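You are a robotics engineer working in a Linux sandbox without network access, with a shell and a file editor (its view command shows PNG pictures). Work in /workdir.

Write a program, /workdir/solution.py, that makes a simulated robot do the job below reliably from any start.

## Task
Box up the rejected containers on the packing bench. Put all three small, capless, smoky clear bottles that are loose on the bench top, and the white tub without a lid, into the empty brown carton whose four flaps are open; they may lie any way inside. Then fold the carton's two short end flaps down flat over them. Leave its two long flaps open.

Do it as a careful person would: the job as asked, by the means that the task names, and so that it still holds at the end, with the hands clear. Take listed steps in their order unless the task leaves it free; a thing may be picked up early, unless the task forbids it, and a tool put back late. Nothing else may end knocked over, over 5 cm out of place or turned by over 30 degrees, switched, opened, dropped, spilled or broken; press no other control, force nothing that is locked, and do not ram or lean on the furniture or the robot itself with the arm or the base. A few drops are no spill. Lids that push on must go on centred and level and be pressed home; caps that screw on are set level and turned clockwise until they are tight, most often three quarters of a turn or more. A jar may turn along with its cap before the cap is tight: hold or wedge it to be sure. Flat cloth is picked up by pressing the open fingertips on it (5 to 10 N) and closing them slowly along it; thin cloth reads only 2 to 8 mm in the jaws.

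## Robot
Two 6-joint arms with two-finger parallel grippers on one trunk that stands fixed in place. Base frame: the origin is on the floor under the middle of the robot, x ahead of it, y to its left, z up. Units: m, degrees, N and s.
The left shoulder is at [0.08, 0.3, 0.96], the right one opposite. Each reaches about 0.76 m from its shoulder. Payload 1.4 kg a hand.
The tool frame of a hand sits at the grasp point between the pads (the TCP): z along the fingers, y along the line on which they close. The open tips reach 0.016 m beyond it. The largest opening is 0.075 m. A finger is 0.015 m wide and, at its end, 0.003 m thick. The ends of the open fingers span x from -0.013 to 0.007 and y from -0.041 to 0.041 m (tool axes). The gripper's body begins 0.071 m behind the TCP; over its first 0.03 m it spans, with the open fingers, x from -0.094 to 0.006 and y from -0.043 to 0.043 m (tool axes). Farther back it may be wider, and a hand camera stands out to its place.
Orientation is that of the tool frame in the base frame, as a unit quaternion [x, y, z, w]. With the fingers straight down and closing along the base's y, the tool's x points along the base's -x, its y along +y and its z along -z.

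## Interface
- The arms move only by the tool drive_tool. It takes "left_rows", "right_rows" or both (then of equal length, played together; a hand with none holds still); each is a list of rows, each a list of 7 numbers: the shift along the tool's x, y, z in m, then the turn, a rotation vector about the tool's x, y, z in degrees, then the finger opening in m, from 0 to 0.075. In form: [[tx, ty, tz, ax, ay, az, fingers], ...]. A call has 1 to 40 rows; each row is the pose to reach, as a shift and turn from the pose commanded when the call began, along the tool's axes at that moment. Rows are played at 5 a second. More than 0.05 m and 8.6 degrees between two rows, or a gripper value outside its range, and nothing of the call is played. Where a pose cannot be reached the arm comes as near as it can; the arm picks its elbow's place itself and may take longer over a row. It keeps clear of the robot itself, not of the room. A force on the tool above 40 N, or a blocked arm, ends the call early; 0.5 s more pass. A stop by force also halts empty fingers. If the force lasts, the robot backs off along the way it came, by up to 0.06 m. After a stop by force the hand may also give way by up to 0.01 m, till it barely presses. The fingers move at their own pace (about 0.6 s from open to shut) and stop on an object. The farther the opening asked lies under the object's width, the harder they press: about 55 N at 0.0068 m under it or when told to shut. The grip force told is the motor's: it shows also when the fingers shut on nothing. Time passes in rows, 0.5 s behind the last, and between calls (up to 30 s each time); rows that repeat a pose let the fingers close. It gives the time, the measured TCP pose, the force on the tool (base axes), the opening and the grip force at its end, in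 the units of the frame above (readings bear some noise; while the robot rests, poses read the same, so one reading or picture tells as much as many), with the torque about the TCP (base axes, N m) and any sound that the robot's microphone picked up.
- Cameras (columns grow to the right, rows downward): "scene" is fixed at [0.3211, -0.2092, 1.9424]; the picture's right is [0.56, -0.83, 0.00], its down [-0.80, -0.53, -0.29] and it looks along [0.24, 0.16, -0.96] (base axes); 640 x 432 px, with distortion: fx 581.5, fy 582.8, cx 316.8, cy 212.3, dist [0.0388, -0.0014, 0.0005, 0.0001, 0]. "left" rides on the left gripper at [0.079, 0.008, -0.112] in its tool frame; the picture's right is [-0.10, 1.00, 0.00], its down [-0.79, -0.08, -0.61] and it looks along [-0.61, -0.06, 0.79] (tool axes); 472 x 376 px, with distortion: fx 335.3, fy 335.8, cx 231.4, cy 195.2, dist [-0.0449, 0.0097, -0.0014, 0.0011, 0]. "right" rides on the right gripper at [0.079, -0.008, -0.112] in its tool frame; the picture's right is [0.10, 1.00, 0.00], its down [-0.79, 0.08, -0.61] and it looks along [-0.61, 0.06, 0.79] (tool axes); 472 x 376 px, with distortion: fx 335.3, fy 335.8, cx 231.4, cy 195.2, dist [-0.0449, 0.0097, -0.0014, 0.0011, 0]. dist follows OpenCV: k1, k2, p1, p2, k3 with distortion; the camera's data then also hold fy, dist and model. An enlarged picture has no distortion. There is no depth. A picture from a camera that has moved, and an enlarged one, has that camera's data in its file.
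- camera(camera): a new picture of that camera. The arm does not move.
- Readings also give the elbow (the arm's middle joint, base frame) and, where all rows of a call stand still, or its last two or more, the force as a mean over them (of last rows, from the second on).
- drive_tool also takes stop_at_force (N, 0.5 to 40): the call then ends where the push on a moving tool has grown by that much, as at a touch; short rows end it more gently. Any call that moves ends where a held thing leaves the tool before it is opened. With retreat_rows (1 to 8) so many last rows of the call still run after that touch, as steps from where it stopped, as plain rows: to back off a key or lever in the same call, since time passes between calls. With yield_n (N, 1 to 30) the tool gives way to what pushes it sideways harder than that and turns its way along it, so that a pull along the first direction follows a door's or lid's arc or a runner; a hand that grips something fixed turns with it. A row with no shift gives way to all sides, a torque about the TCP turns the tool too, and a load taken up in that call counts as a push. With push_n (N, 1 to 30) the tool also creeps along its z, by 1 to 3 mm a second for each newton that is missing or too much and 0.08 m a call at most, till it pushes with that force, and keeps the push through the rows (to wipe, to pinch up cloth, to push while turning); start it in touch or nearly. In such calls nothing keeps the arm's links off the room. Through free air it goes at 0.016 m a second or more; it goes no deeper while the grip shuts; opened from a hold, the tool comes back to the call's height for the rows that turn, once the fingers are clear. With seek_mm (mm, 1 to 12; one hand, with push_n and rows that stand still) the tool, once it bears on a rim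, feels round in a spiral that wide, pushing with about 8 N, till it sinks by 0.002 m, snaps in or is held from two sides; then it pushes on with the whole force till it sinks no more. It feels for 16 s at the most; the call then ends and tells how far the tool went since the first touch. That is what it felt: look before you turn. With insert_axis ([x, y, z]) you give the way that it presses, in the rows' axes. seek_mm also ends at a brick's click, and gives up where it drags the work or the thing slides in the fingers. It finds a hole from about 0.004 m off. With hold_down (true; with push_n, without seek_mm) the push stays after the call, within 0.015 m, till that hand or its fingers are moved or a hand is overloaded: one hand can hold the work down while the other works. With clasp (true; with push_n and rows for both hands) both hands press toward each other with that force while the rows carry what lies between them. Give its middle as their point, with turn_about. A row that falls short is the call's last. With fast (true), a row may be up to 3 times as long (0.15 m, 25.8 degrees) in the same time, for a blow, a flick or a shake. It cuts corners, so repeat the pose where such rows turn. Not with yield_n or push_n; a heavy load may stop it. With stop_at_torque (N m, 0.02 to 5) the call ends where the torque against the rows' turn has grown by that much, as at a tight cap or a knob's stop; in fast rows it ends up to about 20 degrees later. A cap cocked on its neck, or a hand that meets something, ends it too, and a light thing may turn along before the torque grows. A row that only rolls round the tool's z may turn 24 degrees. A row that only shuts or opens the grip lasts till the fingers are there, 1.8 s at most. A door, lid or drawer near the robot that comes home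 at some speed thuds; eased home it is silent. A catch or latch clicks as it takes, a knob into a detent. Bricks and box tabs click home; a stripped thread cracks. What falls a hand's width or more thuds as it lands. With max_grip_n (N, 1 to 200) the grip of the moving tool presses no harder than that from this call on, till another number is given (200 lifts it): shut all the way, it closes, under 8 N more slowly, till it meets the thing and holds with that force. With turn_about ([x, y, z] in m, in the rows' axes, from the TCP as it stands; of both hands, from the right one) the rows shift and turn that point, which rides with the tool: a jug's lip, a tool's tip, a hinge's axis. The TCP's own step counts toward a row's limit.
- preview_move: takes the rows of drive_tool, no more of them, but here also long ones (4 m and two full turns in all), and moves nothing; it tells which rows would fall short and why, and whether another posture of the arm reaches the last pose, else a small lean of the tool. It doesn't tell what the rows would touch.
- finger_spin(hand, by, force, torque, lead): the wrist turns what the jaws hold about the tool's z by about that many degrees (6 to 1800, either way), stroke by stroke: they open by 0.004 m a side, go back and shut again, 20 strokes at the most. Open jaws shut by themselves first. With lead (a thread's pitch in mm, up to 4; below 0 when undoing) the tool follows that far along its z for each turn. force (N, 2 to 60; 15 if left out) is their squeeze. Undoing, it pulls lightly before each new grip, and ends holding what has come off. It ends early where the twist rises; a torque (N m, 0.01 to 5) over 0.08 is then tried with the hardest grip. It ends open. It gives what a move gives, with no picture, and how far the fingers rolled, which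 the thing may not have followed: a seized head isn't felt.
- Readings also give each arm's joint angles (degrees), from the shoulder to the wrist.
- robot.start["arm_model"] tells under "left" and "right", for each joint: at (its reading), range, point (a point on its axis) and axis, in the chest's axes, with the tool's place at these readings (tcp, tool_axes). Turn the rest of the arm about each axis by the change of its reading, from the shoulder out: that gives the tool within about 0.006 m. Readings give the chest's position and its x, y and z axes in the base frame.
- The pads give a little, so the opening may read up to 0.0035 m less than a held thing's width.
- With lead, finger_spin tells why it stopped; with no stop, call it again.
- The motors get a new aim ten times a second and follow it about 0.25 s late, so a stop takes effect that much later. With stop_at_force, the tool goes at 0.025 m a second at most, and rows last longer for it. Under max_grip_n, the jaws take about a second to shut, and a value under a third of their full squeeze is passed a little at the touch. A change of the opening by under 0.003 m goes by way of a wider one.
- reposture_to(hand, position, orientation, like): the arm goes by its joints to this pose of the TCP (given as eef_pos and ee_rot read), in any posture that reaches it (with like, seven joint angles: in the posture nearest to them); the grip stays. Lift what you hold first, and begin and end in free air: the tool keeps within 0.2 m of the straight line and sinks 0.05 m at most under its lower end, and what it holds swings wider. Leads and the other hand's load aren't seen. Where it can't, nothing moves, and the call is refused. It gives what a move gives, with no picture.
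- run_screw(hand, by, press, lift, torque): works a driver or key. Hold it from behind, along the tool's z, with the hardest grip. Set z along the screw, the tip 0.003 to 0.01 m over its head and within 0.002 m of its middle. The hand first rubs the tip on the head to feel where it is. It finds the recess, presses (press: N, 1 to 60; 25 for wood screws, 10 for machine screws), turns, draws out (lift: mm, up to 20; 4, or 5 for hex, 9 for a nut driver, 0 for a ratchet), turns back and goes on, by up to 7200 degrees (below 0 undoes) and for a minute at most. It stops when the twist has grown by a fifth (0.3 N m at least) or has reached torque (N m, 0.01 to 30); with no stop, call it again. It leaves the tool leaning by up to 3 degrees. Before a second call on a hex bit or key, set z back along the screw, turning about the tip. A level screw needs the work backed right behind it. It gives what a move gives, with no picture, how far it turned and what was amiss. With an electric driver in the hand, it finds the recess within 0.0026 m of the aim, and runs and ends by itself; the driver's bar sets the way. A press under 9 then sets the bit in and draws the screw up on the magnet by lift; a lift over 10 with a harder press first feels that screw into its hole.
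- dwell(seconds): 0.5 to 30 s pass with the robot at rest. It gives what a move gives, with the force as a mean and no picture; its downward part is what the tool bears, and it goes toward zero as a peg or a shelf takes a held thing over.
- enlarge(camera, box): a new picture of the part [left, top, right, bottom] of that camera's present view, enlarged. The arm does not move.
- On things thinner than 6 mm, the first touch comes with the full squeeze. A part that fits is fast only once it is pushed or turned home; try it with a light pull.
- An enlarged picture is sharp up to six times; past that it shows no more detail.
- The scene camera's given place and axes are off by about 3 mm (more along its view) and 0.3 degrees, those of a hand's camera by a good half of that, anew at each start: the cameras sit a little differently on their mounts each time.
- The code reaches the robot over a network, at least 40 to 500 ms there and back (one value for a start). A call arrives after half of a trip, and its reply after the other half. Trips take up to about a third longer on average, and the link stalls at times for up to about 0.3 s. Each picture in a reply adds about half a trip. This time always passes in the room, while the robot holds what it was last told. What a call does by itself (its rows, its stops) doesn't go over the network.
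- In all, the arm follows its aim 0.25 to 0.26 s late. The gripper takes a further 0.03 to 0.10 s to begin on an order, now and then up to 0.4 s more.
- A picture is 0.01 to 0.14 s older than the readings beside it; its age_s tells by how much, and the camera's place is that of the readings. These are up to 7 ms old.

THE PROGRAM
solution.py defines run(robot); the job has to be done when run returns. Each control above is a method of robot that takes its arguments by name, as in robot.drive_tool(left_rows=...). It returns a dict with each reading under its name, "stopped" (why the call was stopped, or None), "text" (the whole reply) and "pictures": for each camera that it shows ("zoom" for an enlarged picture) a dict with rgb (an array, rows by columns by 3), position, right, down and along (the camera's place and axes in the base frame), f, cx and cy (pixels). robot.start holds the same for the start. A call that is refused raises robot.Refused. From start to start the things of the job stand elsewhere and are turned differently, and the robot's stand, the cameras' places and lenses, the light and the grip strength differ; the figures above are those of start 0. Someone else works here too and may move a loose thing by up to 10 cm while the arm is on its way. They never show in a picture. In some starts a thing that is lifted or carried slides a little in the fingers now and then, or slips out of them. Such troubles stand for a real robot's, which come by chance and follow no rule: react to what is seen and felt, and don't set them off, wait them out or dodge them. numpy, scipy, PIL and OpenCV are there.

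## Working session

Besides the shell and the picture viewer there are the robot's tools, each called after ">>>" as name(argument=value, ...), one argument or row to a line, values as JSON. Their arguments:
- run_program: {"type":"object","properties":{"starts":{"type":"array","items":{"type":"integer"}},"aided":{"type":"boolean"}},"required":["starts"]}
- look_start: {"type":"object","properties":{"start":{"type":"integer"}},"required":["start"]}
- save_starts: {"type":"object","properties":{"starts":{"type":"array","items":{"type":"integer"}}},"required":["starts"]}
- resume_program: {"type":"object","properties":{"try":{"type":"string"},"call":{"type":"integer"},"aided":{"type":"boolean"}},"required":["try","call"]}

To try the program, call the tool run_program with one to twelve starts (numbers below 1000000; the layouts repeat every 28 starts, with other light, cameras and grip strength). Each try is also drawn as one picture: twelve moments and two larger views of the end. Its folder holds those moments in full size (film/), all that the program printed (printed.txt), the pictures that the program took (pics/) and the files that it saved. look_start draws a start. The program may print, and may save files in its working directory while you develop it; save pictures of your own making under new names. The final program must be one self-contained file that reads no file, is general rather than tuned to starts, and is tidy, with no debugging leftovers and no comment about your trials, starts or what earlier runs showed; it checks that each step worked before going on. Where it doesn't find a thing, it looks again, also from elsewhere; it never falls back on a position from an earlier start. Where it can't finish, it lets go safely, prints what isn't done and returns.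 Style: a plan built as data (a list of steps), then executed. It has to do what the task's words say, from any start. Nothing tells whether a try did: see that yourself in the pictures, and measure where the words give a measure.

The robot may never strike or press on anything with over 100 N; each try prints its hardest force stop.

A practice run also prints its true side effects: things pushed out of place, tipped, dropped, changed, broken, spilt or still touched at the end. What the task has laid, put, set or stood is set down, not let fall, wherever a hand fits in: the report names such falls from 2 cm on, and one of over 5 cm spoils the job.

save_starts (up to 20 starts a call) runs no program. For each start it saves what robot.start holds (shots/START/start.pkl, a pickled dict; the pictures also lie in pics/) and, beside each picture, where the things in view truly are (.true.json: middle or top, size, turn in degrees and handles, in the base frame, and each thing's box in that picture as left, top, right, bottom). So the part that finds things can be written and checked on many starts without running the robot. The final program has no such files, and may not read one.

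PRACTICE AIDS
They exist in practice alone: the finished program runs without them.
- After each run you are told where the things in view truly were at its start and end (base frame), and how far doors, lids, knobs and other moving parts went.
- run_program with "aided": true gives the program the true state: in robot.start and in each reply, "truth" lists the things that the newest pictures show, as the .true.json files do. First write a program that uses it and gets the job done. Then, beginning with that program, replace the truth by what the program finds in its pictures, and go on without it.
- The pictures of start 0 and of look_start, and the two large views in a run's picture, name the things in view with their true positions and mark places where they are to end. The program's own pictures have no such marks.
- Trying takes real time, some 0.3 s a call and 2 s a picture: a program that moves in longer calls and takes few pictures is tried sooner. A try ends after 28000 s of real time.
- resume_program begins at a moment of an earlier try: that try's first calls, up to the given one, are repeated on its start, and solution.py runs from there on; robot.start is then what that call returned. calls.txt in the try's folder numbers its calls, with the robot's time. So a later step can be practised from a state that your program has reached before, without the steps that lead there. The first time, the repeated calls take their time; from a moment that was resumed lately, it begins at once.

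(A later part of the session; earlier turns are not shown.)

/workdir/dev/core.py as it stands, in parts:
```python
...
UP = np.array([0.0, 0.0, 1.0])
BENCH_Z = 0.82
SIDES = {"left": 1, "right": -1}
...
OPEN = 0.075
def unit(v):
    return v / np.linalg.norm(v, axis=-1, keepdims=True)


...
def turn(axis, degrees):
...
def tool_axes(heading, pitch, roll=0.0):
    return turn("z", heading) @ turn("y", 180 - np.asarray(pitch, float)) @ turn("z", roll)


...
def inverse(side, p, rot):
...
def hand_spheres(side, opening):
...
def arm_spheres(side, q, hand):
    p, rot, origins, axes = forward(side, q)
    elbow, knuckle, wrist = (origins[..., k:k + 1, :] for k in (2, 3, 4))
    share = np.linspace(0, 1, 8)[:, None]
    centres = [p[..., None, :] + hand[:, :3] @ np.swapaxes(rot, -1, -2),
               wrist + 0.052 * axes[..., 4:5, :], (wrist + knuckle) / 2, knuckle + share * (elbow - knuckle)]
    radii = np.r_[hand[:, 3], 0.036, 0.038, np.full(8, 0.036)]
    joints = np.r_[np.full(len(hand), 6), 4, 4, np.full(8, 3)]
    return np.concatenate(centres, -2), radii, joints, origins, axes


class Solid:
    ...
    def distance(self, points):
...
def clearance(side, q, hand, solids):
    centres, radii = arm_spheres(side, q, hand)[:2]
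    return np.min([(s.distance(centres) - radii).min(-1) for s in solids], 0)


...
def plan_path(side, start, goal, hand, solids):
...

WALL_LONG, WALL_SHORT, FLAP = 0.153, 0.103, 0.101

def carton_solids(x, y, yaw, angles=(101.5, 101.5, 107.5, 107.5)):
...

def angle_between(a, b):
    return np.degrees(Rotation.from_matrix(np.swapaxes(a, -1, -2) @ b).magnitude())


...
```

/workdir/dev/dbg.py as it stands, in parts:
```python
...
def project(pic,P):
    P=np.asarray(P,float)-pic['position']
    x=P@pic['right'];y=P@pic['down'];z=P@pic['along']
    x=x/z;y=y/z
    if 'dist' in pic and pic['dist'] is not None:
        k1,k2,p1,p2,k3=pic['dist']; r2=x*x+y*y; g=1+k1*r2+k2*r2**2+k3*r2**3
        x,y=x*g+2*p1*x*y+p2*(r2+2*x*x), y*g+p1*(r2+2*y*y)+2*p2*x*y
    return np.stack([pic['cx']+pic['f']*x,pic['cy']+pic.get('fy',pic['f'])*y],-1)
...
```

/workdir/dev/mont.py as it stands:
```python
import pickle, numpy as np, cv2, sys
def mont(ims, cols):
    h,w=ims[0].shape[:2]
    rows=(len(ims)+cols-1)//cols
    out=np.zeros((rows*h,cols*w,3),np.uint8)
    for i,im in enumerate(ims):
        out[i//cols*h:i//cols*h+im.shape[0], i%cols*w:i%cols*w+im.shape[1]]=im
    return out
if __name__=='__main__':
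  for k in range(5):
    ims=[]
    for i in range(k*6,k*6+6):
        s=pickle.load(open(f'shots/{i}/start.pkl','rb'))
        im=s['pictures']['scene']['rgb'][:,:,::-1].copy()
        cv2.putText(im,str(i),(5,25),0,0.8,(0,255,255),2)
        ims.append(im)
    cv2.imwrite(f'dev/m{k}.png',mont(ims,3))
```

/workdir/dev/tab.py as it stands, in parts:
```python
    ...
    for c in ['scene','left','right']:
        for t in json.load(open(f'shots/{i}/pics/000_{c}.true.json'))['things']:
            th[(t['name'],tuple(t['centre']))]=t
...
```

View /workdir/runs/004_start22/film.png

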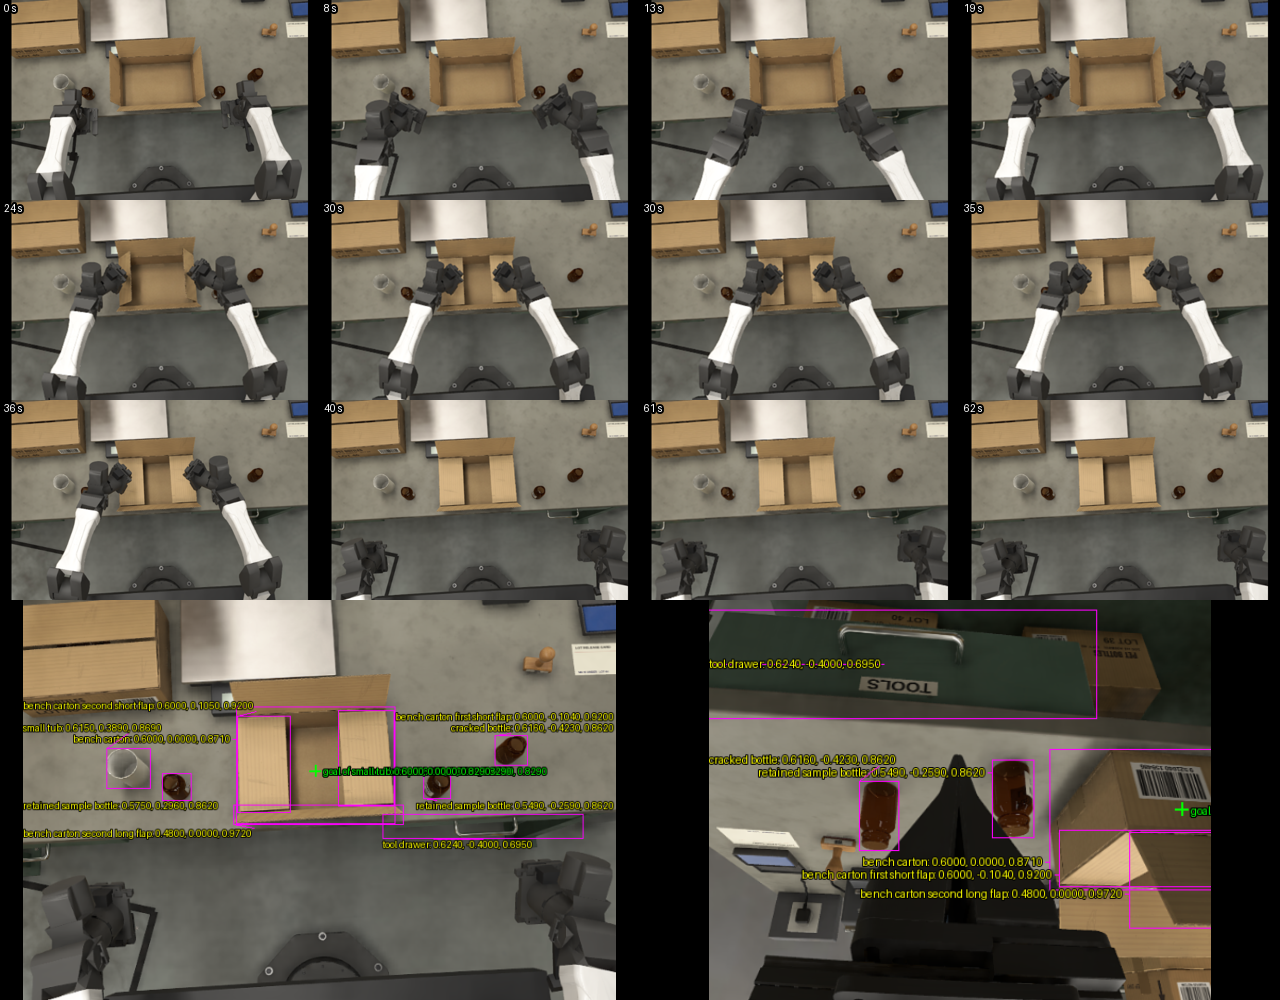

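```bash
cd /workdir; cat > dev/e1.py <<'E'
import sys,pickle; sys.path.insert(0,'dev'); sys.path.insert(0,'.')
exec(open('dev/core.py').read()); exec(open('dev/dbg.py').read())
from mont import mont
L=pickle.load(open(sys.argv[1]+'/log.pkl','rb'))
ims=[]
for tag,cam,r,rep in L:
    if cam in SIDES:
        pic=r['pictures'][cam]; im=cv2.resize(cv2.convertScaleAbs(pic['rgb'][:,:,::-1],alpha=1.4),None,fx=1.35,fy=1.35)
        for s in carton_solids(0.6,0,0,(103,100,109,106))[1::2]:
            C=np.array([s.centre+s.axes@(s.half*[0,a,b]) for a,b in[(1,1),(1,-1),(-1,-1),(-1,1)]])
            if ((C-pic['position'])@pic['along']>0.05).all(): cv2.polylines(im,[(project(pic,C)*1.35).astype(np.int32)],True,(0,255,0),1)
        if tag=='side':
            q=inverse('left',np.array(rep['left_eef_pos']),Rotation.from_quat(rep['left_ee_rot']).as_matrix())[0]
            c,rad=arm_spheres('left',q,hand_spheres('left',0.075))[:2]
            for a,b in zip(c,rad): cv2.circle(im,tuple((project(pic,a)*1.35).astype(int)),int(b*335*1.35/((a-pic['position'])@pic['along'])),(0,0,255),1)
        ims.append(im[::-1,::-1])
cv2.imwrite('dev/v.png',mont(ims,3))
E
python dev/e1.py runs/004_start22
```

```text
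(no output)
```

View /workdir/dev/v.png

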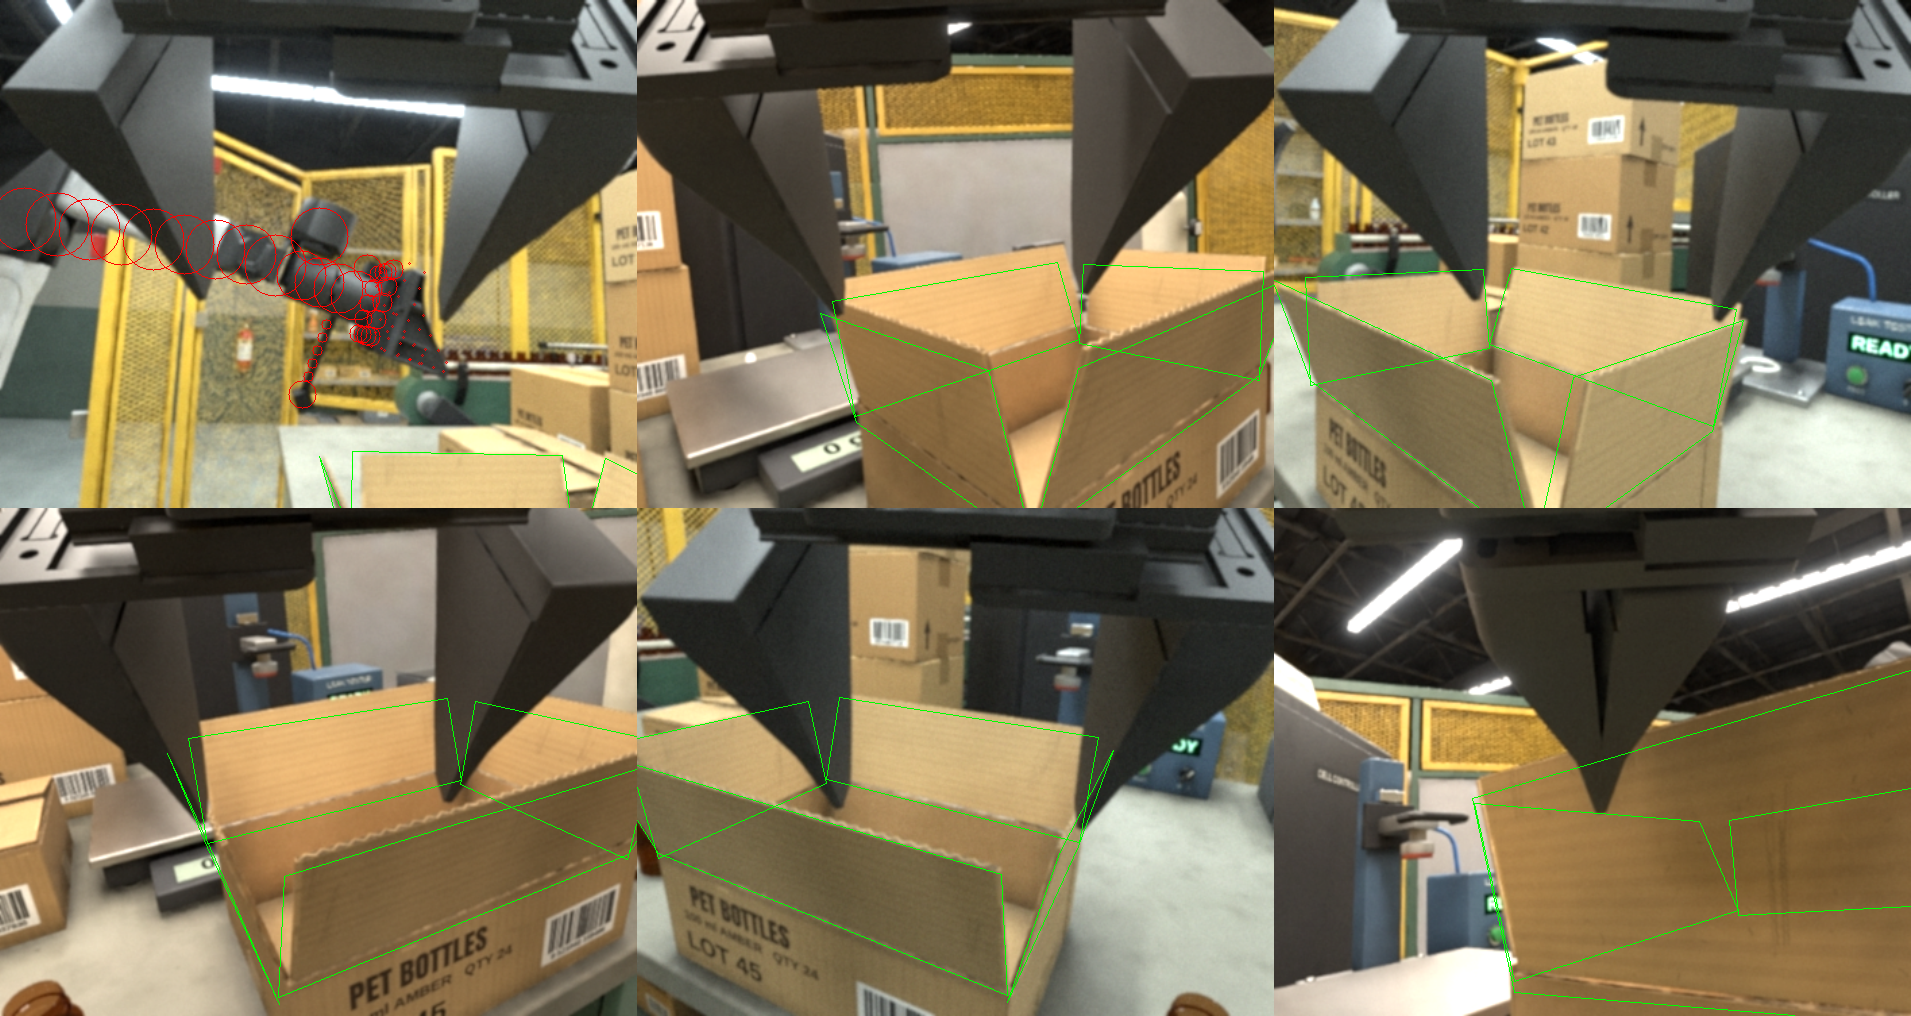

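```bash
cd /workdir; cat > dev/e2.py <<'E'
import sys,pickle,json; sys.path.insert(0,'dev')
exec(open('dev/core.py').read()); exec(open('dev/dbg.py').read())
from mont import mont
ims=[]
res=0.003
X,Y=np.meshgrid(np.arange(0.95,0.38,-res),np.arange(0.7,-0.72,-res),indexing='ij')
for i in range(28):
    s=pickle.load(open(f'shots/{i}/start.pkl','rb')); pic=s['pictures']['scene']
    uv=project(pic,np.stack([X,Y,0*X+0.82],-1)).astype(np.float32)
    im=cv2.remap(pic['rgb'][:,:,::-1].copy(),uv[...,0],uv[...,1],cv2.INTER_LINEAR)
    for x in(0.45,0.5,0.8): 
        r=int((0.95-x)/res); im[r,::6]=(0,0,255)
    cv2.putText(im,str(i),(5,25),0,0.8,(0,255,255),2)
    dr=[t['centre'][0] for c in ['scene','left','right'] for t in json.load(open(f'shots/{i}/pics/000_{c}.true.json'))['things'] if t['name']=='tool drawer']
    print(i,dr[:1],end='; ')
    ims.append(im)
cv2.imwrite('dev/v.png',mont(ims,4))
E
python dev/e2.py
```

```text
0 [0.624]; 1 [0.624]; 2 [0.624]; 3 [0.624]; 4 [0.674]; 5 [0.624]; 6 [0.624]; 7 [0.624]; 8 [0.624]; 9 [0.624]; 10 [0.624]; 11 [0.624]; 12 [0.624]; 13 [0.674]; 14 [0.624]; 15 [0.624]; 16 [0.624]; 17 [0.624]; 18 [0.624]; 19 [0.674]; 20 [0.624]; 21 [0.624]; 22 [0.624]; 23 [0.674]; 24 [0.674]; 25 [0.624]; 26 [0.674]; 27 [0.624]; 
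```

View /workdir/dev/v.png

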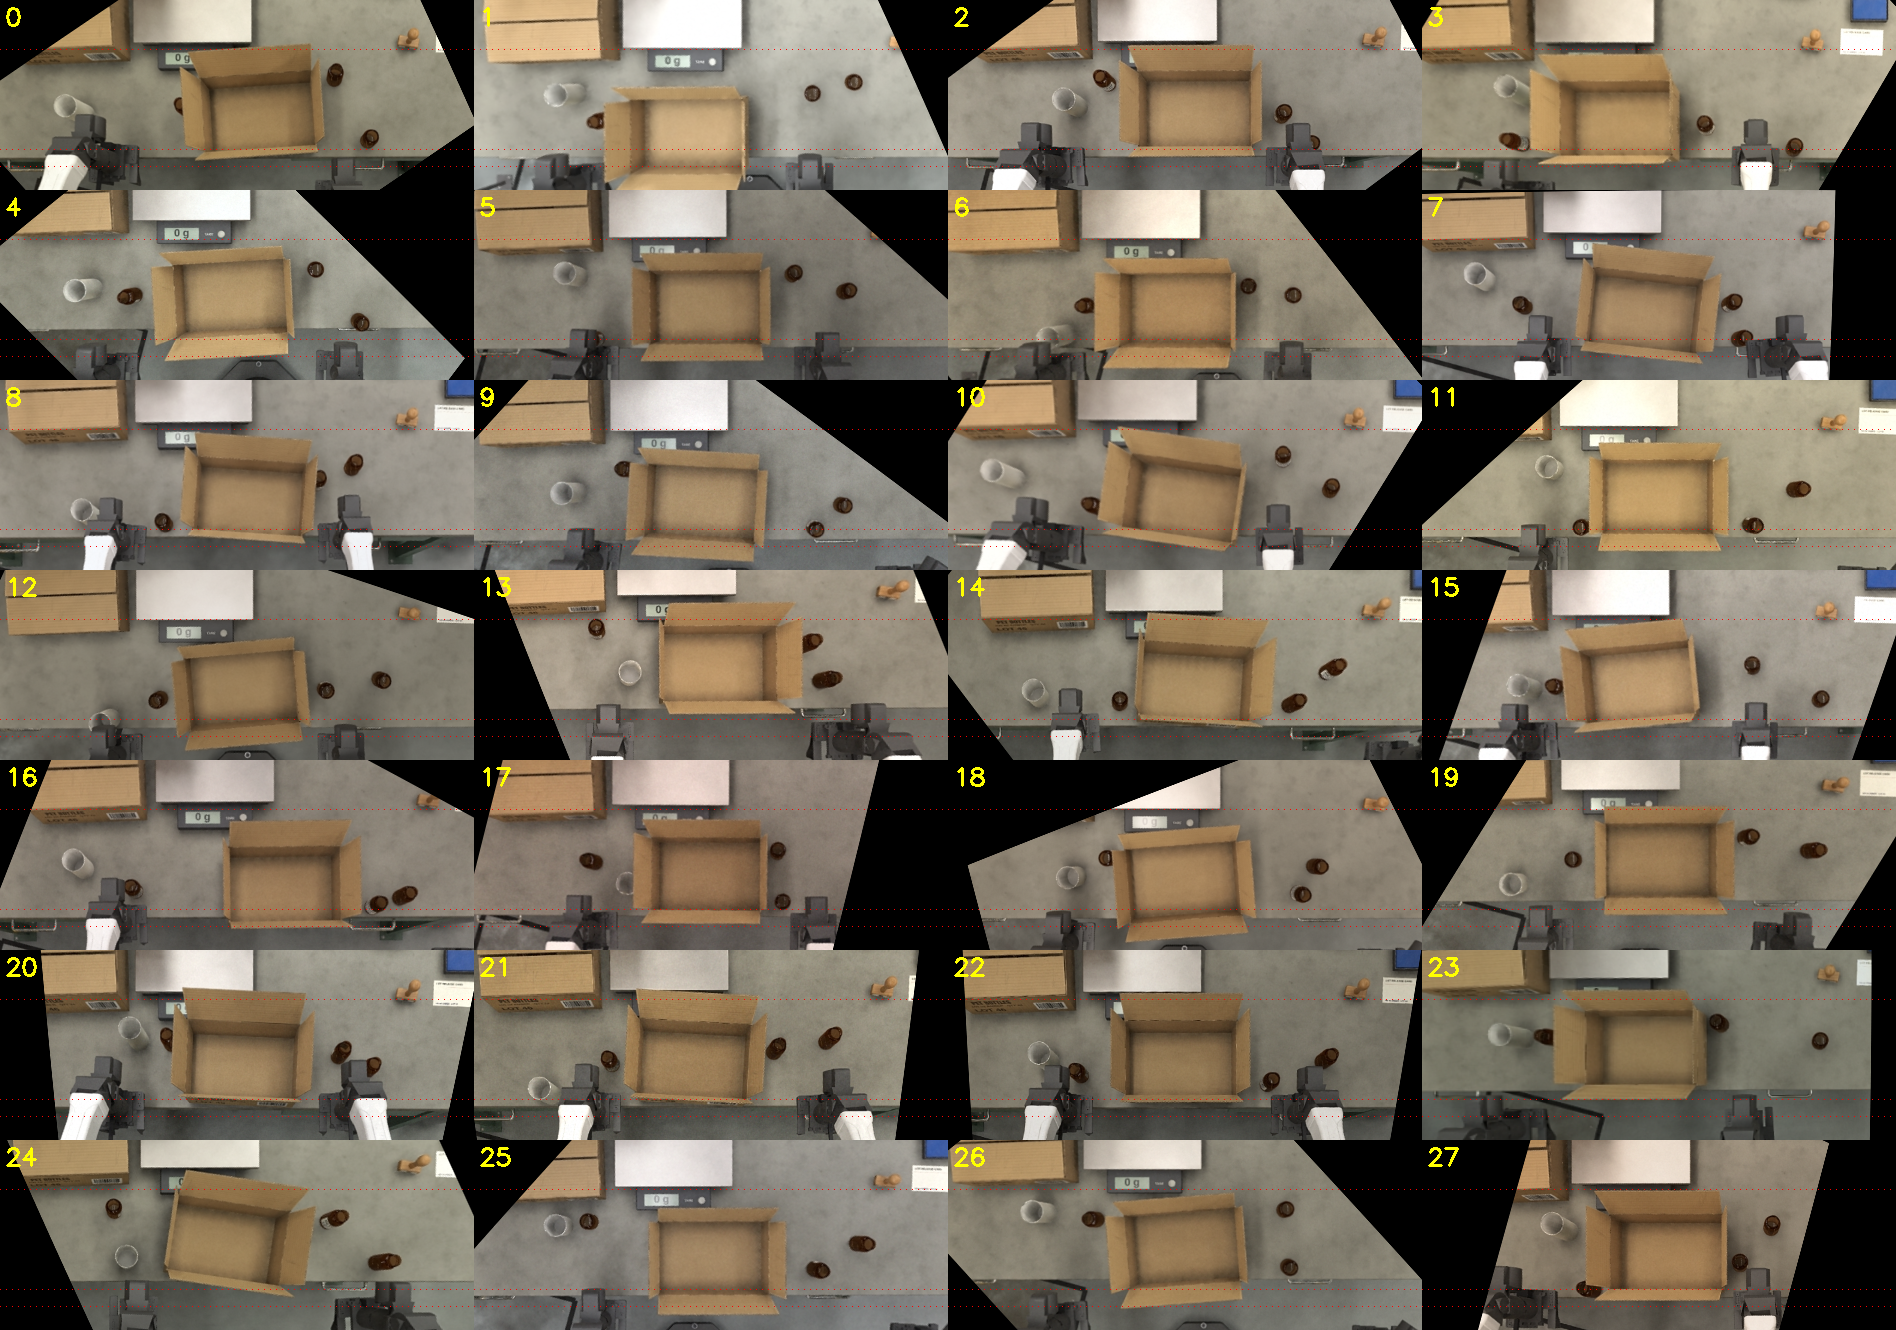

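```bash
cd /workdir; sed -i 's/radii = np.r_\[hand\[:, 3\], 0.036, 0.038, np.full(8, 0.036)\]/radii = np.r_[hand[:, 3], 0.036, 0.034, np.full(8, 0.033)]/' dev/core.py; cat > dev/s4.py <<'E'
import sys,itertools
exec(open('dev/core.py').read())
np.set_printoptions(linewidth=200,suppress=True,precision=3)
def cands(side,kind,cx,cy,yaw,wall=0):
    sg=SIDES[side]
    G=np.array(list(itertools.product(np.arange(-0.05,0.071,0.01),np.arange(-0.12,0.121,0.01),-sg*np.arange(15,90,6),range(40,63,4))))
    r,h,o=(0.0235,0.085,0.056) if kind=='b' else (0.031,0.097,0.075 if wall==0 else 0.022)
    if kind=='t': G=G[abs(G[:,1])<0.016]
    C=np.c_[G[:,:2],np.full(len(G),0.824+h/2)]@turn('z',yaw).T+[cx,cy,0]
    R=tool_axes(G[:,2],G[:,3]); p=C+(h/2-0.007)*UP+wall*0.03*R[:,:,1]
    q,ok=inverse(side,p,R); G,C,q=G[ok],C[ok],q[ok]
    H=hand_spheres(side,o); S=carton_solids(cx,cy,yaw)
    s=np.minimum(clearance(side,q,H,S),np.minimum(0.101-abs(G[:,0]),0.151-abs(G[:,1]))-r+0.005)
    k=s>0.006
    P,rad=arm_spheres(side,q[k],H)[:2]
    return dict(G=G[k],C=C[k],s=s[k],P=P,rad=rad,r=r,h=h)
for cx,cy,yaw in[(0.605,0,0),(0.59,0,0),(0.556,-0.133,0),(0.556,-0.09,0),(0.591,-0.083,4),(0.6,-0.05,0),(0.62,0,0)]:
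  for wall in (0,1,-1):
    K={'Lb':cands('left','b',cx,cy,yaw),'Lt':cands('left','t',cx,cy,yaw,wall),'Rb':cands('right','b',cx,cy,yaw)}
    res=[]
    for order in [('Lt','Lb','Rb','Rb'),('Lb','Lt','Rb','Rb'),('Rb','Rb','Lt','Lb'),('Rb','Rb','Lb','Lt')]:
        beam=[(1,[],[])]
        for name in order:
            c=K[name]; new=[]
            for sc,sol,gs in beam:
                s=np.minimum(c['s'],sc)
                for o in sol:
                    s=np.minimum(s,(o.distance(c['P'])-c['rad']).min(-1)+0.003)
                    s=np.minimum(s,np.linalg.norm((c['C']-o.centre)[:,:2],axis=1)-c['r']-o.half[0]+0.005)
                seen=set()
                for k in np.argsort(-s)[:1500]:
                    key=tuple((c['G'][k,:2]*50).round())
                    if key in seen or s[k]<0.005: continue
                    seen.add(key); new.append((s[k],sol+[Solid(c['C'][k],np.eye(3),(c['r'],c['r'],c['h']/2),True)],gs+[c['G'][k]]))
            new.sort(key=lambda a:-a[0]); 
            if len(new)>70: new=[new[i] for i in sorted(set(list(range(20))+list(np.linspace(0,min(len(new)-1,900),50).astype(int))))]
            beam=new
        if beam: res.append((beam[0][0],order,beam[0][2]))
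    res.sort(key=lambda a:-a[0])
    print((cx,cy,yaw),'wall',wall,['%.3f'%r[0] for r in res], *( [res[0][1],np.array(res[0][2]).round(2).tolist()] if res else []),flush=True)
E
time python dev/s4.py
```

```text
(0.605, 0, 0) wall 0 ['0.015', '0.015', '0.015', '0.014'] ('Lt', 'Lb', 'Rb', 'Rb') [[0.0, -0.01, -57.0, 44.0], [0.05, -0.05, -39.0, 56.0], [0.05, 0.05, 39.0, 56.0], [-0.02, 0.1, 75.0, 60.0]]
(0.605, 0, 0) wall 1 ['0.018', '0.015', '0.013', '0.013'] ('Rb', 'Rb', 'Lb', 'Lt') [[-0.02, 0.03, 75.0, 48.0], [0.0, 0.09, 63.0, 56.0], [-0.02, -0.05, -69.0, 48.0], [0.04, -0.01, -39.0, 56.0]]
(0.605, 0, 0) wall -1 ['0.019', '0.016', '0.015', '0.013'] ('Rb', 'Rb', 'Lb', 'Lt') [[-0.02, 0.03, 75.0, 48.0], [0.0, 0.09, 63.0, 56.0], [0.0, -0.06, -63.0, 52.0], [0.05, 0.01, -51.0, 60.0]]
(0.59, 0, 0) wall 0 ['0.018', '0.018', '0.018', '0.015'] ('Lt', 'Lb', 'Rb', 'Rb') [[-0.01, -0.01, -63.0, 40.0], [0.04, -0.06, -45.0, 52.0], [-0.02, 0.08, 75.0, 52.0], [0.05, 0.03, 39.0, 52.0]]
(0.59, 0, 0) wall 1 ['0.021', '0.016', '0.015', '0.015'] ('Rb', 'Rb', 'Lb', 'Lt') [[-0.02, 0.03, 75.0, 44.0], [0.01, 0.09, 63.0, 56.0], [-0.02, -0.06, -75.0, 48.0], [0.04, -0.01, -33.0, 48.0]]
(0.59, 0, 0) wall -1 ['0.021', '0.018', '0.017', '0.015'] ('Rb', 'Rb', 'Lb', 'Lt') [[-0.02, 0.03, 75.0, 44.0], [0.01, 0.09, 63.0, 56.0], [-0.02, -0.06, -75.0, 48.0], [0.05, 0.01, -51.0, 56.0]]
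(0.556, -0.133, 0) wall 0 ['0.014', '0.014', '0.013', '0.011'] ('Lb', 'Lt', 'Rb', 'Rb') [[-0.01, -0.05, -63.0, 56.0], [0.04, 0.01, -45.0, 60.0], [-0.03, 0.07, 87.0, 40.0], [0.04, 0.09, 63.0, 40.0]]
(0.556, -0.133, 0) wall 1 ['0.017', '0.016', '0.013', '0.012'] ('Rb', 'Rb', 'Lb', 'Lt') [[-0.02, 0.07, 87.0, 40.0], [0.04, 0.1, 45.0, 52.0], [-0.02, -0.03, -75.0, 56.0], [0.04, -0.0, -33.0, 60.0]]
(0.556, -0.133, 0) wall -1 ['0.016', '0.015', '0.014', '0.013'] ('Lb', 'Lt', 'Rb', 'Rb') [[-0.03, -0.03, -87.0, 60.0], [0.05, 0.01, -51.0, 60.0], [0.04, 0.1, 81.0, 52.0], [-0.03, 0.06, 81.0, 40.0]]
(0.556, -0.09, 0) wall 0 ['0.017', '0.015', '0.014', '0.014'] ('Lb', 'Lt', 'Rb', 'Rb') [[-0.02, -0.07, -75.0, 56.0], [0.04, -0.01, -51.0, 60.0], [-0.02, 0.07, 69.0, 40.0], [0.04, 0.1, 45.0, 52.0]]
(0.556, -0.09, 0) wall 1 ['0.017', '0.015', '0.015', '0.015'] ('Lb', 'Lt', 'Rb', 'Rb') [[-0.01, -0.07, -69.0, 56.0], [0.03, -0.01, -39.0, 60.0], [0.05, 0.1, 45.0, 52.0], [-0.02, 0.08, 69.0, 40.0]]
(0.556, -0.09, 0) wall -1 ['0.018', '0.018', '0.015', '0.014'] ('Lb', 'Lt', 'Rb', 'Rb') [[-0.01, -0.07, -69.0, 56.0], [0.05, -0.01, -57.0, 60.0], [0.03, 0.1, 51.0, 52.0], [-0.02, 0.06, 69.0, 40.0]]
(0.591, -0.083, 4) wall 0 ['0.014', '0.013', '0.012', '0.012'] ('Rb', 'Rb', 'Lb', 'Lt') [[-0.02, 0.04, 87.0, 44.0], [0.03, 0.09, 57.0, 52.0], [-0.01, -0.05, -63.0, 56.0], [0.04, 0.01, -39.0, 56.0]]
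(0.591, -0.083, 4) wall 1 ['0.018', '0.016', '0.012', '0.012'] ('Rb', 'Rb', 'Lb', 'Lt') [[-0.02, 0.04, 87.0, 44.0], [0.03, 0.09, 57.0, 52.0], [-0.02, -0.03, -75.0, 56.0], [0.04, -0.0, -27.0, 60.0]]
(0.591, -0.083, 4) wall -1 ['0.017', '0.015', '0.015', '0.012'] ('Rb', 'Rb', 'Lb', 'Lt') [[-0.02, 0.04, 87.0, 44.0], [0.03, 0.09, 57.0, 52.0], [-0.01, -0.05, -63.0, 56.0], [0.05, 0.01, -45.0, 60.0]]
(0.6, -0.05, 0) wall 0 ['0.014', '0.014', '0.013', '0.013'] ('Lb', 'Lt', 'Rb', 'Rb') [[-0.01, -0.07, -63.0, 56.0], [0.04, -0.01, -51.0, 56.0], [-0.02, 0.09, 69.0, 48.0], [0.05, 0.1, 33.0, 56.0]]
(0.6, -0.05, 0) wall 1 ['0.015', '0.015', '0.013', '0.013'] ('Lb', 'Lt', 'Rb', 'Rb') [[-0.02, -0.04, -81.0, 60.0], [0.04, -0.01, -33.0, 56.0], [-0.02, 0.08, 69.0, 44.0], [0.05, 0.1, 39.0, 56.0]]
(0.6, -0.05, 0) wall -1 ['0.015', '0.015', '0.015', '0.013'] ('Lb', 'Lt', 'Rb', 'Rb') [[-0.02, -0.04, -81.0, 60.0], [0.06, -0.01, -45.0, 60.0], [-0.01, 0.06, 63.0, 44.0], [0.05, 0.1, 39.0, 56.0]]
(0.62, 0, 0) wall 0 ['0.014', '0.013', '0.013', '0.009'] ('Rb', 'Rb', 'Lt', 'Lb') [[-0.02, 0.03, 75.0, 56.0], [-0.02, 0.09, 69.0, 56.0], [0.05, 0.01, -33.0, 52.0], [-0.01, -0.09, -63.0, 56.0]]
(0.62, 0, 0) wall 1 ['0.014', '0.013', '0.013', '0.011'] ('Rb', 'Rb', 'Lt', 'Lb') [[-0.02, 0.03, 75.0, 56.0], [-0.02, 0.09, 69.0, 56.0], [0.05, 0.01, -27.0, 52.0], [-0.01, -0.09, -63.0, 56.0]]
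(0.62, 0, 0) wall -1 ['0.014', '0.014', '0.011', '0.011'] ('Lb', 'Lt', 'Rb', 'Rb') [[0.0, -0.05, -63.0, 56.0], [0.06, 0.01, -45.0, 60.0], [-0.02, 0.03, 75.0, 56.0], [-0.01, 0.09, 63.0, 56.0]]
real	2m48.075s
user	2m43.422s
sys	0m3.396s
```

```bash
cd /workdir; python - <<'E'
s=open('dev/core.py').read()
a=s.index('WALL_LONG, WALL_SHORT'); b=s.index('def angle_between')
s=s[:a]+s[b:]
open('dev/core.py','w').write(s)
E
cat > dev/world.py <<'E'


WALL_LONG, WALL_SHORT, FLAP, FLOOR_Z = 0.153, 0.103, 0.101, BENCH_Z + 0.004
SHAPES = {"bottle": (0.0232, 0.085, 0.036), "tub": (0.031, 0.097, 0.062)}
SLOTS = {"bottle": [(-0.02, -0.045), (0.02, -0.095)], "tub": [(0.045, 0.0)]}
BENCH = Solid([0.95, 0, BENCH_Z - 0.1], np.eye(3), (0.52, 1.5, 0.1))


class Carton:
    WALLS = [(90, WALL_LONG, WALL_SHORT, 0.1), (-90, WALL_LONG, WALL_SHORT, 0.1),
             (180, WALL_SHORT, WALL_LONG, 0.105), (0, WALL_SHORT, WALL_LONG, 0.105)]

    def __init__(self, x, y, yaw, flaps):
        self.origin, self.yaw, self.flaps = np.array([x, y, 0.0]), yaw, list(flaps)
        self.axes = turn("z", yaw)

    def local(self, points):
        return (points - self.origin) @ self.axes

    def world(self, points):
        return self.origin + np.asarray(points) @ self.axes.T

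    def solids(self):
        walls, flaps = [], []
        for (facing, out, half, height), angle in zip(self.WALLS, self.flaps):
            wall = turn("z", self.yaw + facing)
            flap = wall @ turn("y", angle - 90)
            hinge = self.origin + out * wall[:, 0] + (BENCH_Z + height) * UP
            walls.append(Solid(hinge - height / 2 * UP, wall, (0.002, half, height / 2)))
            flaps.append(Solid(hinge + FLAP / 2 * flap[:, 2], flap, (0.002, half, FLAP / 2)))
        return walls + flaps

    def holds(self, item):
        u, v, _ = self.local(item.centre)
        return abs(u) < WALL_SHORT and abs(v) < WALL_LONG


class Item:
    def __init__(self, kind, centre, axis=UP):
        self.kind, self.centre, self.axis = kind, np.array(centre, float), np.array(axis, float)
        self.radius, self.length, self.top_width = SHAPES[kind]
        self.upright = abs(self.axis[2]) > 0.7

    def solid(self, shrink=0.0):
        x = unit(np.cross(self.axis, [0.8, 0.1, 0.6]))
        return Solid(self.centre, np.c_[x, np.cross(self.axis, x), self.axis],
                     np.array([self.radius, self.radius, self.length / 2]) - shrink, True)

    def in_hand(self, p, rot):
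        return Item(self.kind, (self.centre - p) @ rot, self.axis @ rot)

    def spheres(self):
        solid, reach = self.solid(), self.length / 2
        around = np.radians(np.arange(0, 360, 60))
        rim = np.c_[np.cos(around), np.sin(around)] * (self.radius - 0.008)
        local = [(0, 0, z, self.radius) for z in np.array([-1, 0, 1]) * (reach - self.radius)]
        local = np.array(local + [(x, y, z, 0.008) for x, y in rim for z in (0.008 - reach, reach - 0.008)])
        return np.c_[self.centre + local[:, :3] @ solid.axes.T, local[:, 3]]


def grid(*ranges):
    return np.stack(np.meshgrid(*ranges, indexing="ij"), -1).reshape(-1, len(ranges)).T


def pose_gaps(side, p, rot, hand, solids):
    q, reachable = inverse(side, p, rot)
    gaps = np.full(len(p), -1.0)
    if reachable.any():
        gaps[reachable] = clearance(side, q[reachable], hand, solids)
    return gaps


APPROACH, LIFT, GOOD_GAP = 0.07, 0.03, 0.022


def grasp_options(side, item, solids):
    if item.upright:
        heading, pitch = grid(np.arange(-90, 91, 5), np.arange(40, 81, 4))
        p = np.tile(item.centre + (item.length / 2 - 0.007) * UP, (len(pitch), 1))
        shoulder = item.centre - [0.06, 0.3 * SIDES[side], 0]
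        cost = 1e-4 * np.abs(heading - np.degrees(np.arctan2(shoulder[1], shoulder[0]))) / 2
    else:
        flip, skew, pitch = grid([0, 180], np.arange(-30, 31, 5), np.arange(20, 61, 8))
        heading = np.degrees(np.arctan2(item.axis[1], item.axis[0])) + flip + skew
        p = np.tile(item.centre + 0.004 * UP, (len(pitch), 1))
        cost = 4e-4 * np.abs(skew)
    rot, hand = tool_axes(heading, pitch), hand_spheres(side, OPEN)
    shifts = [LIFT * UP] + [-back * rot[:, :, 2] for back in (0, APPROACH / 2, APPROACH)]
    gaps = np.min([pose_gaps(side, p + shift, rot, hand, solids) for shift in shifts], 0)
    gaps[pose_gaps(side, p, rot, hand, [BENCH]) < 0.003] = -1
    score = np.minimum(gaps, GOOD_GAP) - cost
    best = [np.argmax(np.where(pitch == value, score, -9)) for value in np.unique(pitch)]
    return [(score[k], p[k], rot[k]) for k in best if gaps[k] > -0.5]


def best_place(side, load, upright, opening, carton, packed):
    sign = SIDES[side]
    hand, spheres = hand_spheres(side, opening), load.spheres()
    walls, others = carton.solids(), [other.solid(0.004) for other in packed]
    slots = np.array(SLOTS[load.kind]) * [1, sign]

    def rate(options):
        u, v, heading, pitch, drop = options
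        rot = tool_axes(heading, pitch)
        rise = np.abs((rot @ load.axis)[:, 2])
        tilt = np.degrees(np.arccos(np.minimum(rise, 1)))
        height = FLOOR_Z + rise * load.length / 2 + np.sin(np.radians(tilt)) * load.radius + drop
        p = carton.world(np.c_[u, v, height]) - rot @ load.centre
        gaps = np.minimum(pose_gaps(side, p, rot, hand, walls + others),
                          pose_gaps(side, p + LIFT * UP, rot, hand, walls))
        body = p[:, None] + spheres[:, :3] @ np.swapaxes(rot, 1, 2)
        for solid in walls + others:
            gaps = np.minimum(gaps, (solid.distance(body) - spheres[:, 3]).min(-1))
        astray = np.linalg.norm(np.c_[u, v][:, None] - slots, axis=-1).min(-1)
        cost = 0.1 * astray + 0.3 * drop + upright * (2e-4 * tilt + 1e-3 * np.maximum(tilt - 14, 0))
        return np.minimum(gaps, GOOD_GAP) - cost, gaps, p, rot

    random = np.random.default_rng(0)
    low = np.array([-0.07, -0.12, -100, 30, 0])[:, None]
    high = np.array([0.07, 0.12, 100, 75, 0.0 if upright else 0.025])[:, None]
    options = low + (high - low) * random.random((5, 3000))
    options[2] = -sign * (options[2] + 100) / 2
    for spread in (0.08, 0.05, 0.03, 0.015, 0):
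        score, gaps, p, rot = rate(options)
        order = np.argsort(-score)
        elite = options[:, order[:25]]
        scatter = np.repeat(elite, 20, 1) + spread * (high - low) * random.normal(size=(5, 500))
        options = np.c_[elite, np.clip(scatter, low, high)]
    return score[order[0]], p[order[0]], rot[order[0]], gaps[order[0]]


def release_opening(item):
    return min(OPEN, (item.top_width if item.upright else 2 * item.radius) + 0.018)


def plan_transfer(item, carton, items):
    others = [other for other in items if other is not item]
    solids = carton.solids() + [other.solid() for other in others]
    packed = [other for other in others if carton.holds(other)]
    side = "left" if carton.local(item.centre)[1] > 0 else "right"
    options = sorted(grasp_options(side, item, solids), key=lambda option: -option[0])
    best = None
    for score, p, rot in options:
        if best is None or score > best["score"]:
            place = best_place(side, item.in_hand(p, rot), item.upright, release_opening(item), carton, packed)
            if best is None or min(score, place[0]) > best["score"]:
                best = {"score": min(score, place[0]), "side": side, "item": item, "grasp": (p, rot),
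                        "place": place[1:3], "pick_score": score, "place_gap": place[3]}
    return best
E
cat > dev/layouts.py <<'E'
import json
def load_layout(i):
    th={}
    for c in ['scene','left','right']:
        for t in json.load(open(f'shots/{i}/pics/000_{c}.true.json'))['things']:
            th[(t['name'],tuple(t['centre']))]=t
    return list(th.values())
def from_truth(th):
    c=[t for t in th if t['name']=='bench carton'][0]
    fl=(103,100,109,106) if c['yaw']<0 else (100,103,106,109)
    return Carton(*c['centre'][:2],c['yaw']%180-90,fl),[Item('bottle' if 'bottle' in t['name'] else 'tub',t['centre']) for t in th if 'bottle' in t['name'] or 'tub' in t['name']]
def hp(R):
    z=R[:,2]; return int(round(np.degrees(np.arctan2(z[1],z[0])))),int(round(np.degrees(np.arccos(-z[2]))))
E
cat > dev/s5.py <<'E'
import sys,time
for f in('core','world','layouts'): exec(open(f'dev/{f}.py').read())
for i in map(int,sys.argv[1:]):
    C,items=from_truth(load_layout(i))
    if C.origin[0]>0.615: C.origin-=C.axes[:,0]*(C.origin[0]-0.603)
    t=time.time(); out=''
    while True:
        loose=[it for it in items if not C.holds(it)]
        if not loose: break
        # nearest-first among easy picks
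        def ease(it):
            side="left" if C.local(it.centre)[1]>0 else "right"
            o=grasp_options(side,it,C.solids()+[k.solid() for k in items if k is not it])
            return max([a[0]-0.0005*max(0,hp(a[2])[1]-56) for a in o]+[-1])-0.002*(it.kind=='tub')
        it=max(loose,key=ease)
        b=plan_transfer(it,C,items)
        load=it.in_hand(*b['grasp']); p,R=b['place']; c=p+R@load.centre; c[2]=FLOOR_Z+it.length/2
        s=b['side']; H=np.r_[hand_spheres(s,it.top_width),load.spheres()]
        S=C.solids()+[k.solid() for k in items if k is not it]+[BENCH]
        path,gap=plan_path(s,inverse(s,b['grasp'][0]+LIFT*UP,b['grasp'][1])[0],inverse(s,p+LIFT*UP,R)[0],H,S)
        items.remove(it); items.append(Item(it.kind,c))
        out+=' | %s%s %2d%s>%2d%s%s p%2d'%(s[0],it.kind[0],b['pick_score']*1e3,hp(b['grasp'][1]),b['place_gap']*1e3,hp(R),(C.local(c)[:2]*100).round().astype(int),gap*1e3)
    print(i,out.replace(', ',','),'%.0fs'%(time.time()-t),flush=True)
E
export OMP_NUM_THREADS=1; (python dev/s5.py $(seq 0 13) > dev/a.txt &  python dev/s5.py $(seq 14 27) > dev/b.txt; wait); cat dev/a.txt dev/b.txt
```

```text
0  | rb 21(-10,44)>24(82,44)[-2  5] p29 | lt 21(15,60)>22(-42,59)[4 0] p18 | lb 15(-75,56)> 7(-63,57)[-3 -6] p 8 | rb 15(50,68)>15(53,54)[ 2 10] p12 5s
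1  | lb 21(0,68)>26(-91,68)[-2 -5] p29 | rb 21(0,52)>22(80,52)[-2  4] p29 | rb 21(-10,56)>18(46,55)[ 3 10] p18 | lt 21(10,44)>20(-39,44)[4 1] p17 9s
2  | rb 21(-10,56)>23(55,56)[ 2 10] p26 | lb 20(-20,48)>22(-72,56)[-1 -4] p27 | rb 20(25,64)>22(83,64)[-2  4] p22 | lt 21(0,52)>17(-39,56)[5 1] p15 6s
3  | rb 21(-15,60)>22(79,58)[-2  5] p27 | lb 21(10,52)>22(-77,52)[-2 -4] p29 | rb 20(55,56)>22(42,56)[ 4 -1] p24 | lt 21(10,48)>20(-43,48)[ 4 -8] p16 7s
4  | lb 21(0,60)>22(-76,60)[-2 -4] p29 | rb 21(-10,56)>22(81,56)[-2  4] p27 | lt 21(10,52)>18(-37,54)[4 1] p16 | rb 14(40,56)>15(66,57)[-1 11] p15 7s
5  | rb 21(-10,60)>23(83,60)[-2  4] p29 | lb 21(5,56)>22(-82,56)[-2 -5] p22 | rb 20(5,52)>15(49,57)[3 9] p15 | lt 21(10,56)>19(-42,59)[4 1] p17 7s
6  | lb 21(-5,48)>23(-70,48)[-2 -4] p29 | rb 21(-5,56)>22(79,56)[-2  4] p29 | lt 21(5,52)>17(-39,53)[4 2] p14 | rb  7(70,68)>14(66,61)[-2 10] p10 6s
7  | lb 21(10,44)>22(-80,44)[-2 -4] p29 | rb 21(5,52)>22(74,52)[-2  5] p28 | rb 20(45,52)>22(37,51)[ 4 -1] p25 | lt 21(20,48)>19(-48,49)[ 4 -8] p16 8s
8  | rb 21(-5,56)>25(55,56)[2 9] p29 | lb 20(-40,64)>22(-83,61)[-2 -4] p18 | lt 21(15,56)>18(-44,56)[4 1] p21 | rb  6(70,68)>13(94,68)[-4  2] p14 5s
9  | rb 21(-10,52)>22(72,52)[-2  5] p29 | rb 21(0,48)>22(38,49)[4 0] p27 | lt 21(10,52)>19(-67,51)[ 0 -7] p26 | lb  8(-45,56)>11(-32,58)[ 6 -9] p 8 7s
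10  | rb 21(-15,64)>30(84,64)[-2  4] p29 | rb 21(0,52)>22(45,52)[ 2 10] p18 | lb 21(-5,52)>21(-86,52)[-2 -4] p29 | lt 21(20,48)>19(-49,50)[4 1] p17 8s
11  | rb 21(-10,60)>23(83,60)[-2  4] p29 | rb 21(0,52)>17(52,57)[ 2 10] p17 | lt 21(0,56)>22(-46,56)[ 4 -1] p21 | lb 19(-55,60)>14(-62,58)[ -1 -10] p14 8s
12  | rb 21(-15,56)>21(61,56)[ 2 10] p27 | lb 21(-25,60)>22(-73,58)[-2 -4] p21 | lt 21(10,60)>19(-35,61)[4 1] p19 | rb 10(70,48)>11(76,47)[-3  4] p20 6s
13  | rb 21(0,60)>24(83,60)[-2  5] p29 | rb 21(5,56)>16(48,57)[3 8] p12 | lb 21(5,60)>22(-80,60)[-2 -4] p21 | lt 19(-65,52)>18(-41,51)[4 1] p14 5s
14  | rb 21(-15,48)>24(77,48)[-2  4] p29 | rb 21(0,56)>22(58,56)[ 2 10] p18 | lt 21(15,52)>22(-50,52)[4 0] p19 | lb 18(-85,60)>14(-60,59)[  1 -10] p12 7s
15  | rb 21(0,56)>22(74,56)[-1  5] p27 | rb 21(-20,56)>21(47,55)[ 4 -1] p22 | lt 20(-10,64)>20(-39,59)[ 4 -8] p20 | lb 19(-55,48)>17(-74,48)[-3 -4] p19 8s
16  | lb 21(0,56)>21(-66,56)[-1 -3] p22 | rb 21(-35,40)>30(89,40)[-2  4] p26 | rb 21(-5,44)>22(48,43)[3 8] p18 | lt 21(15,52)>15(-34,59)[5 2] p13 7s
17  | lb 21(5,60)>23(-82,60)[-2 -5] p29 | rb 19(55,64)>21(84,64)[-2  4] p21 | lt 18(-75,60)>17(-41,62)[4 1] p14 | rb 11(70,72)>14(59,59)[ 0 10] p10 5s
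18  | rb 21(-5,60)>24(87,60)[-2  5] p29 | rb 21(-10,56)>19(61,56)[ 1 10] p15 | lt 21(0,52)>22(-41,52)[4 0] p20 | lb 13(-65,60)>15(-55,58)[  0 -10] p14 8s
19  | rb 21(5,60)>24(83,60)[-2  5] p29 | rb 21(-15,56)>16(48,57)[3 8] p12 | lt 21(10,60)>22(-45,61)[4 0] p20 | lb 19(-50,56)>14(-59,59)[  1 -11] p13 7s
20  | rb 21(-10,60)>22(79,60)[-2  5] p29 | rb 21(0,56)>22(60,56)[ 2 10] p18 | lt 21(0,60)>22(-51,60)[4 0] p21 | lb 15(-65,64)>14(-67,58)[ -2 -10] p14 7s
21  | rb 21(-5,56)>22(76,56)[-2  4] p29 | lt 21(20,48)>21(-48,49)[4 0] p19 | rb 19(65,52)>11(55,59)[ 0 10] p11 | lb 19(-55,56)>16(-58,53)[  1 -10] p18 7s
22  | rb 21(5,60)>23(83,60)[-2  4] p29 | lb 21(0,56)>22(-82,56)[-2 -5] p22 | rb 21(-10,52)>15(49,57)[3 9] p15 | lt 21(10,44)>20(-42,49)[4 1] p18 8s
23  | rb 21(-15,60)>24(83,60)[-2  5] p29 | lb 21(5,56)>23(-77,56)[-2 -4] p24 | lt 21(10,52)>18(-40,52)[4 1] p17 | rb  3(55,72)>12(59,61)[ 0 10] p 9 5s
24  | rb 21(-15,56)>22(70,57)[-2  4] p29 | rb 21(0,56)>21(34,55)[ 4 -1] p23 | lb 21(-10,56)>20(-79,49)[-2 -6] p22 | lt 21(0,52)>18(-48,55)[ 4 -9] p16 7s
25  | rb 21(0,60)>23(83,60)[-2  4] p29 | rb 21(-15,52)>17(52,57)[ 2 10] p17 | lt 18(-35,68)>22(-50,62)[ 3 -1] p19 | lb 21(5,64)>14(-65,59)[ -2 -10] p14 6s
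26  | lb 21(-5,56)>22(-76,56)[-2 -5] p29 | rb 21(0,56)>22(83,56)[-2  4] p23 | rb 21(0,60)>17(52,57)[ 2 10] p17 | lt 21(10,56)>19(-38,58)[4 1] p17 6s
27  | rb 21(-5,56)>23(55,56)[ 2 10] p26 | lb 20(-35,60)>21(-74,58)[-2 -4] p26 | lt 21(-5,60)>18(-40,60)[4 1] p19 | rb 12(75,64)>13(90,64)[-4  3] p14 5s
```

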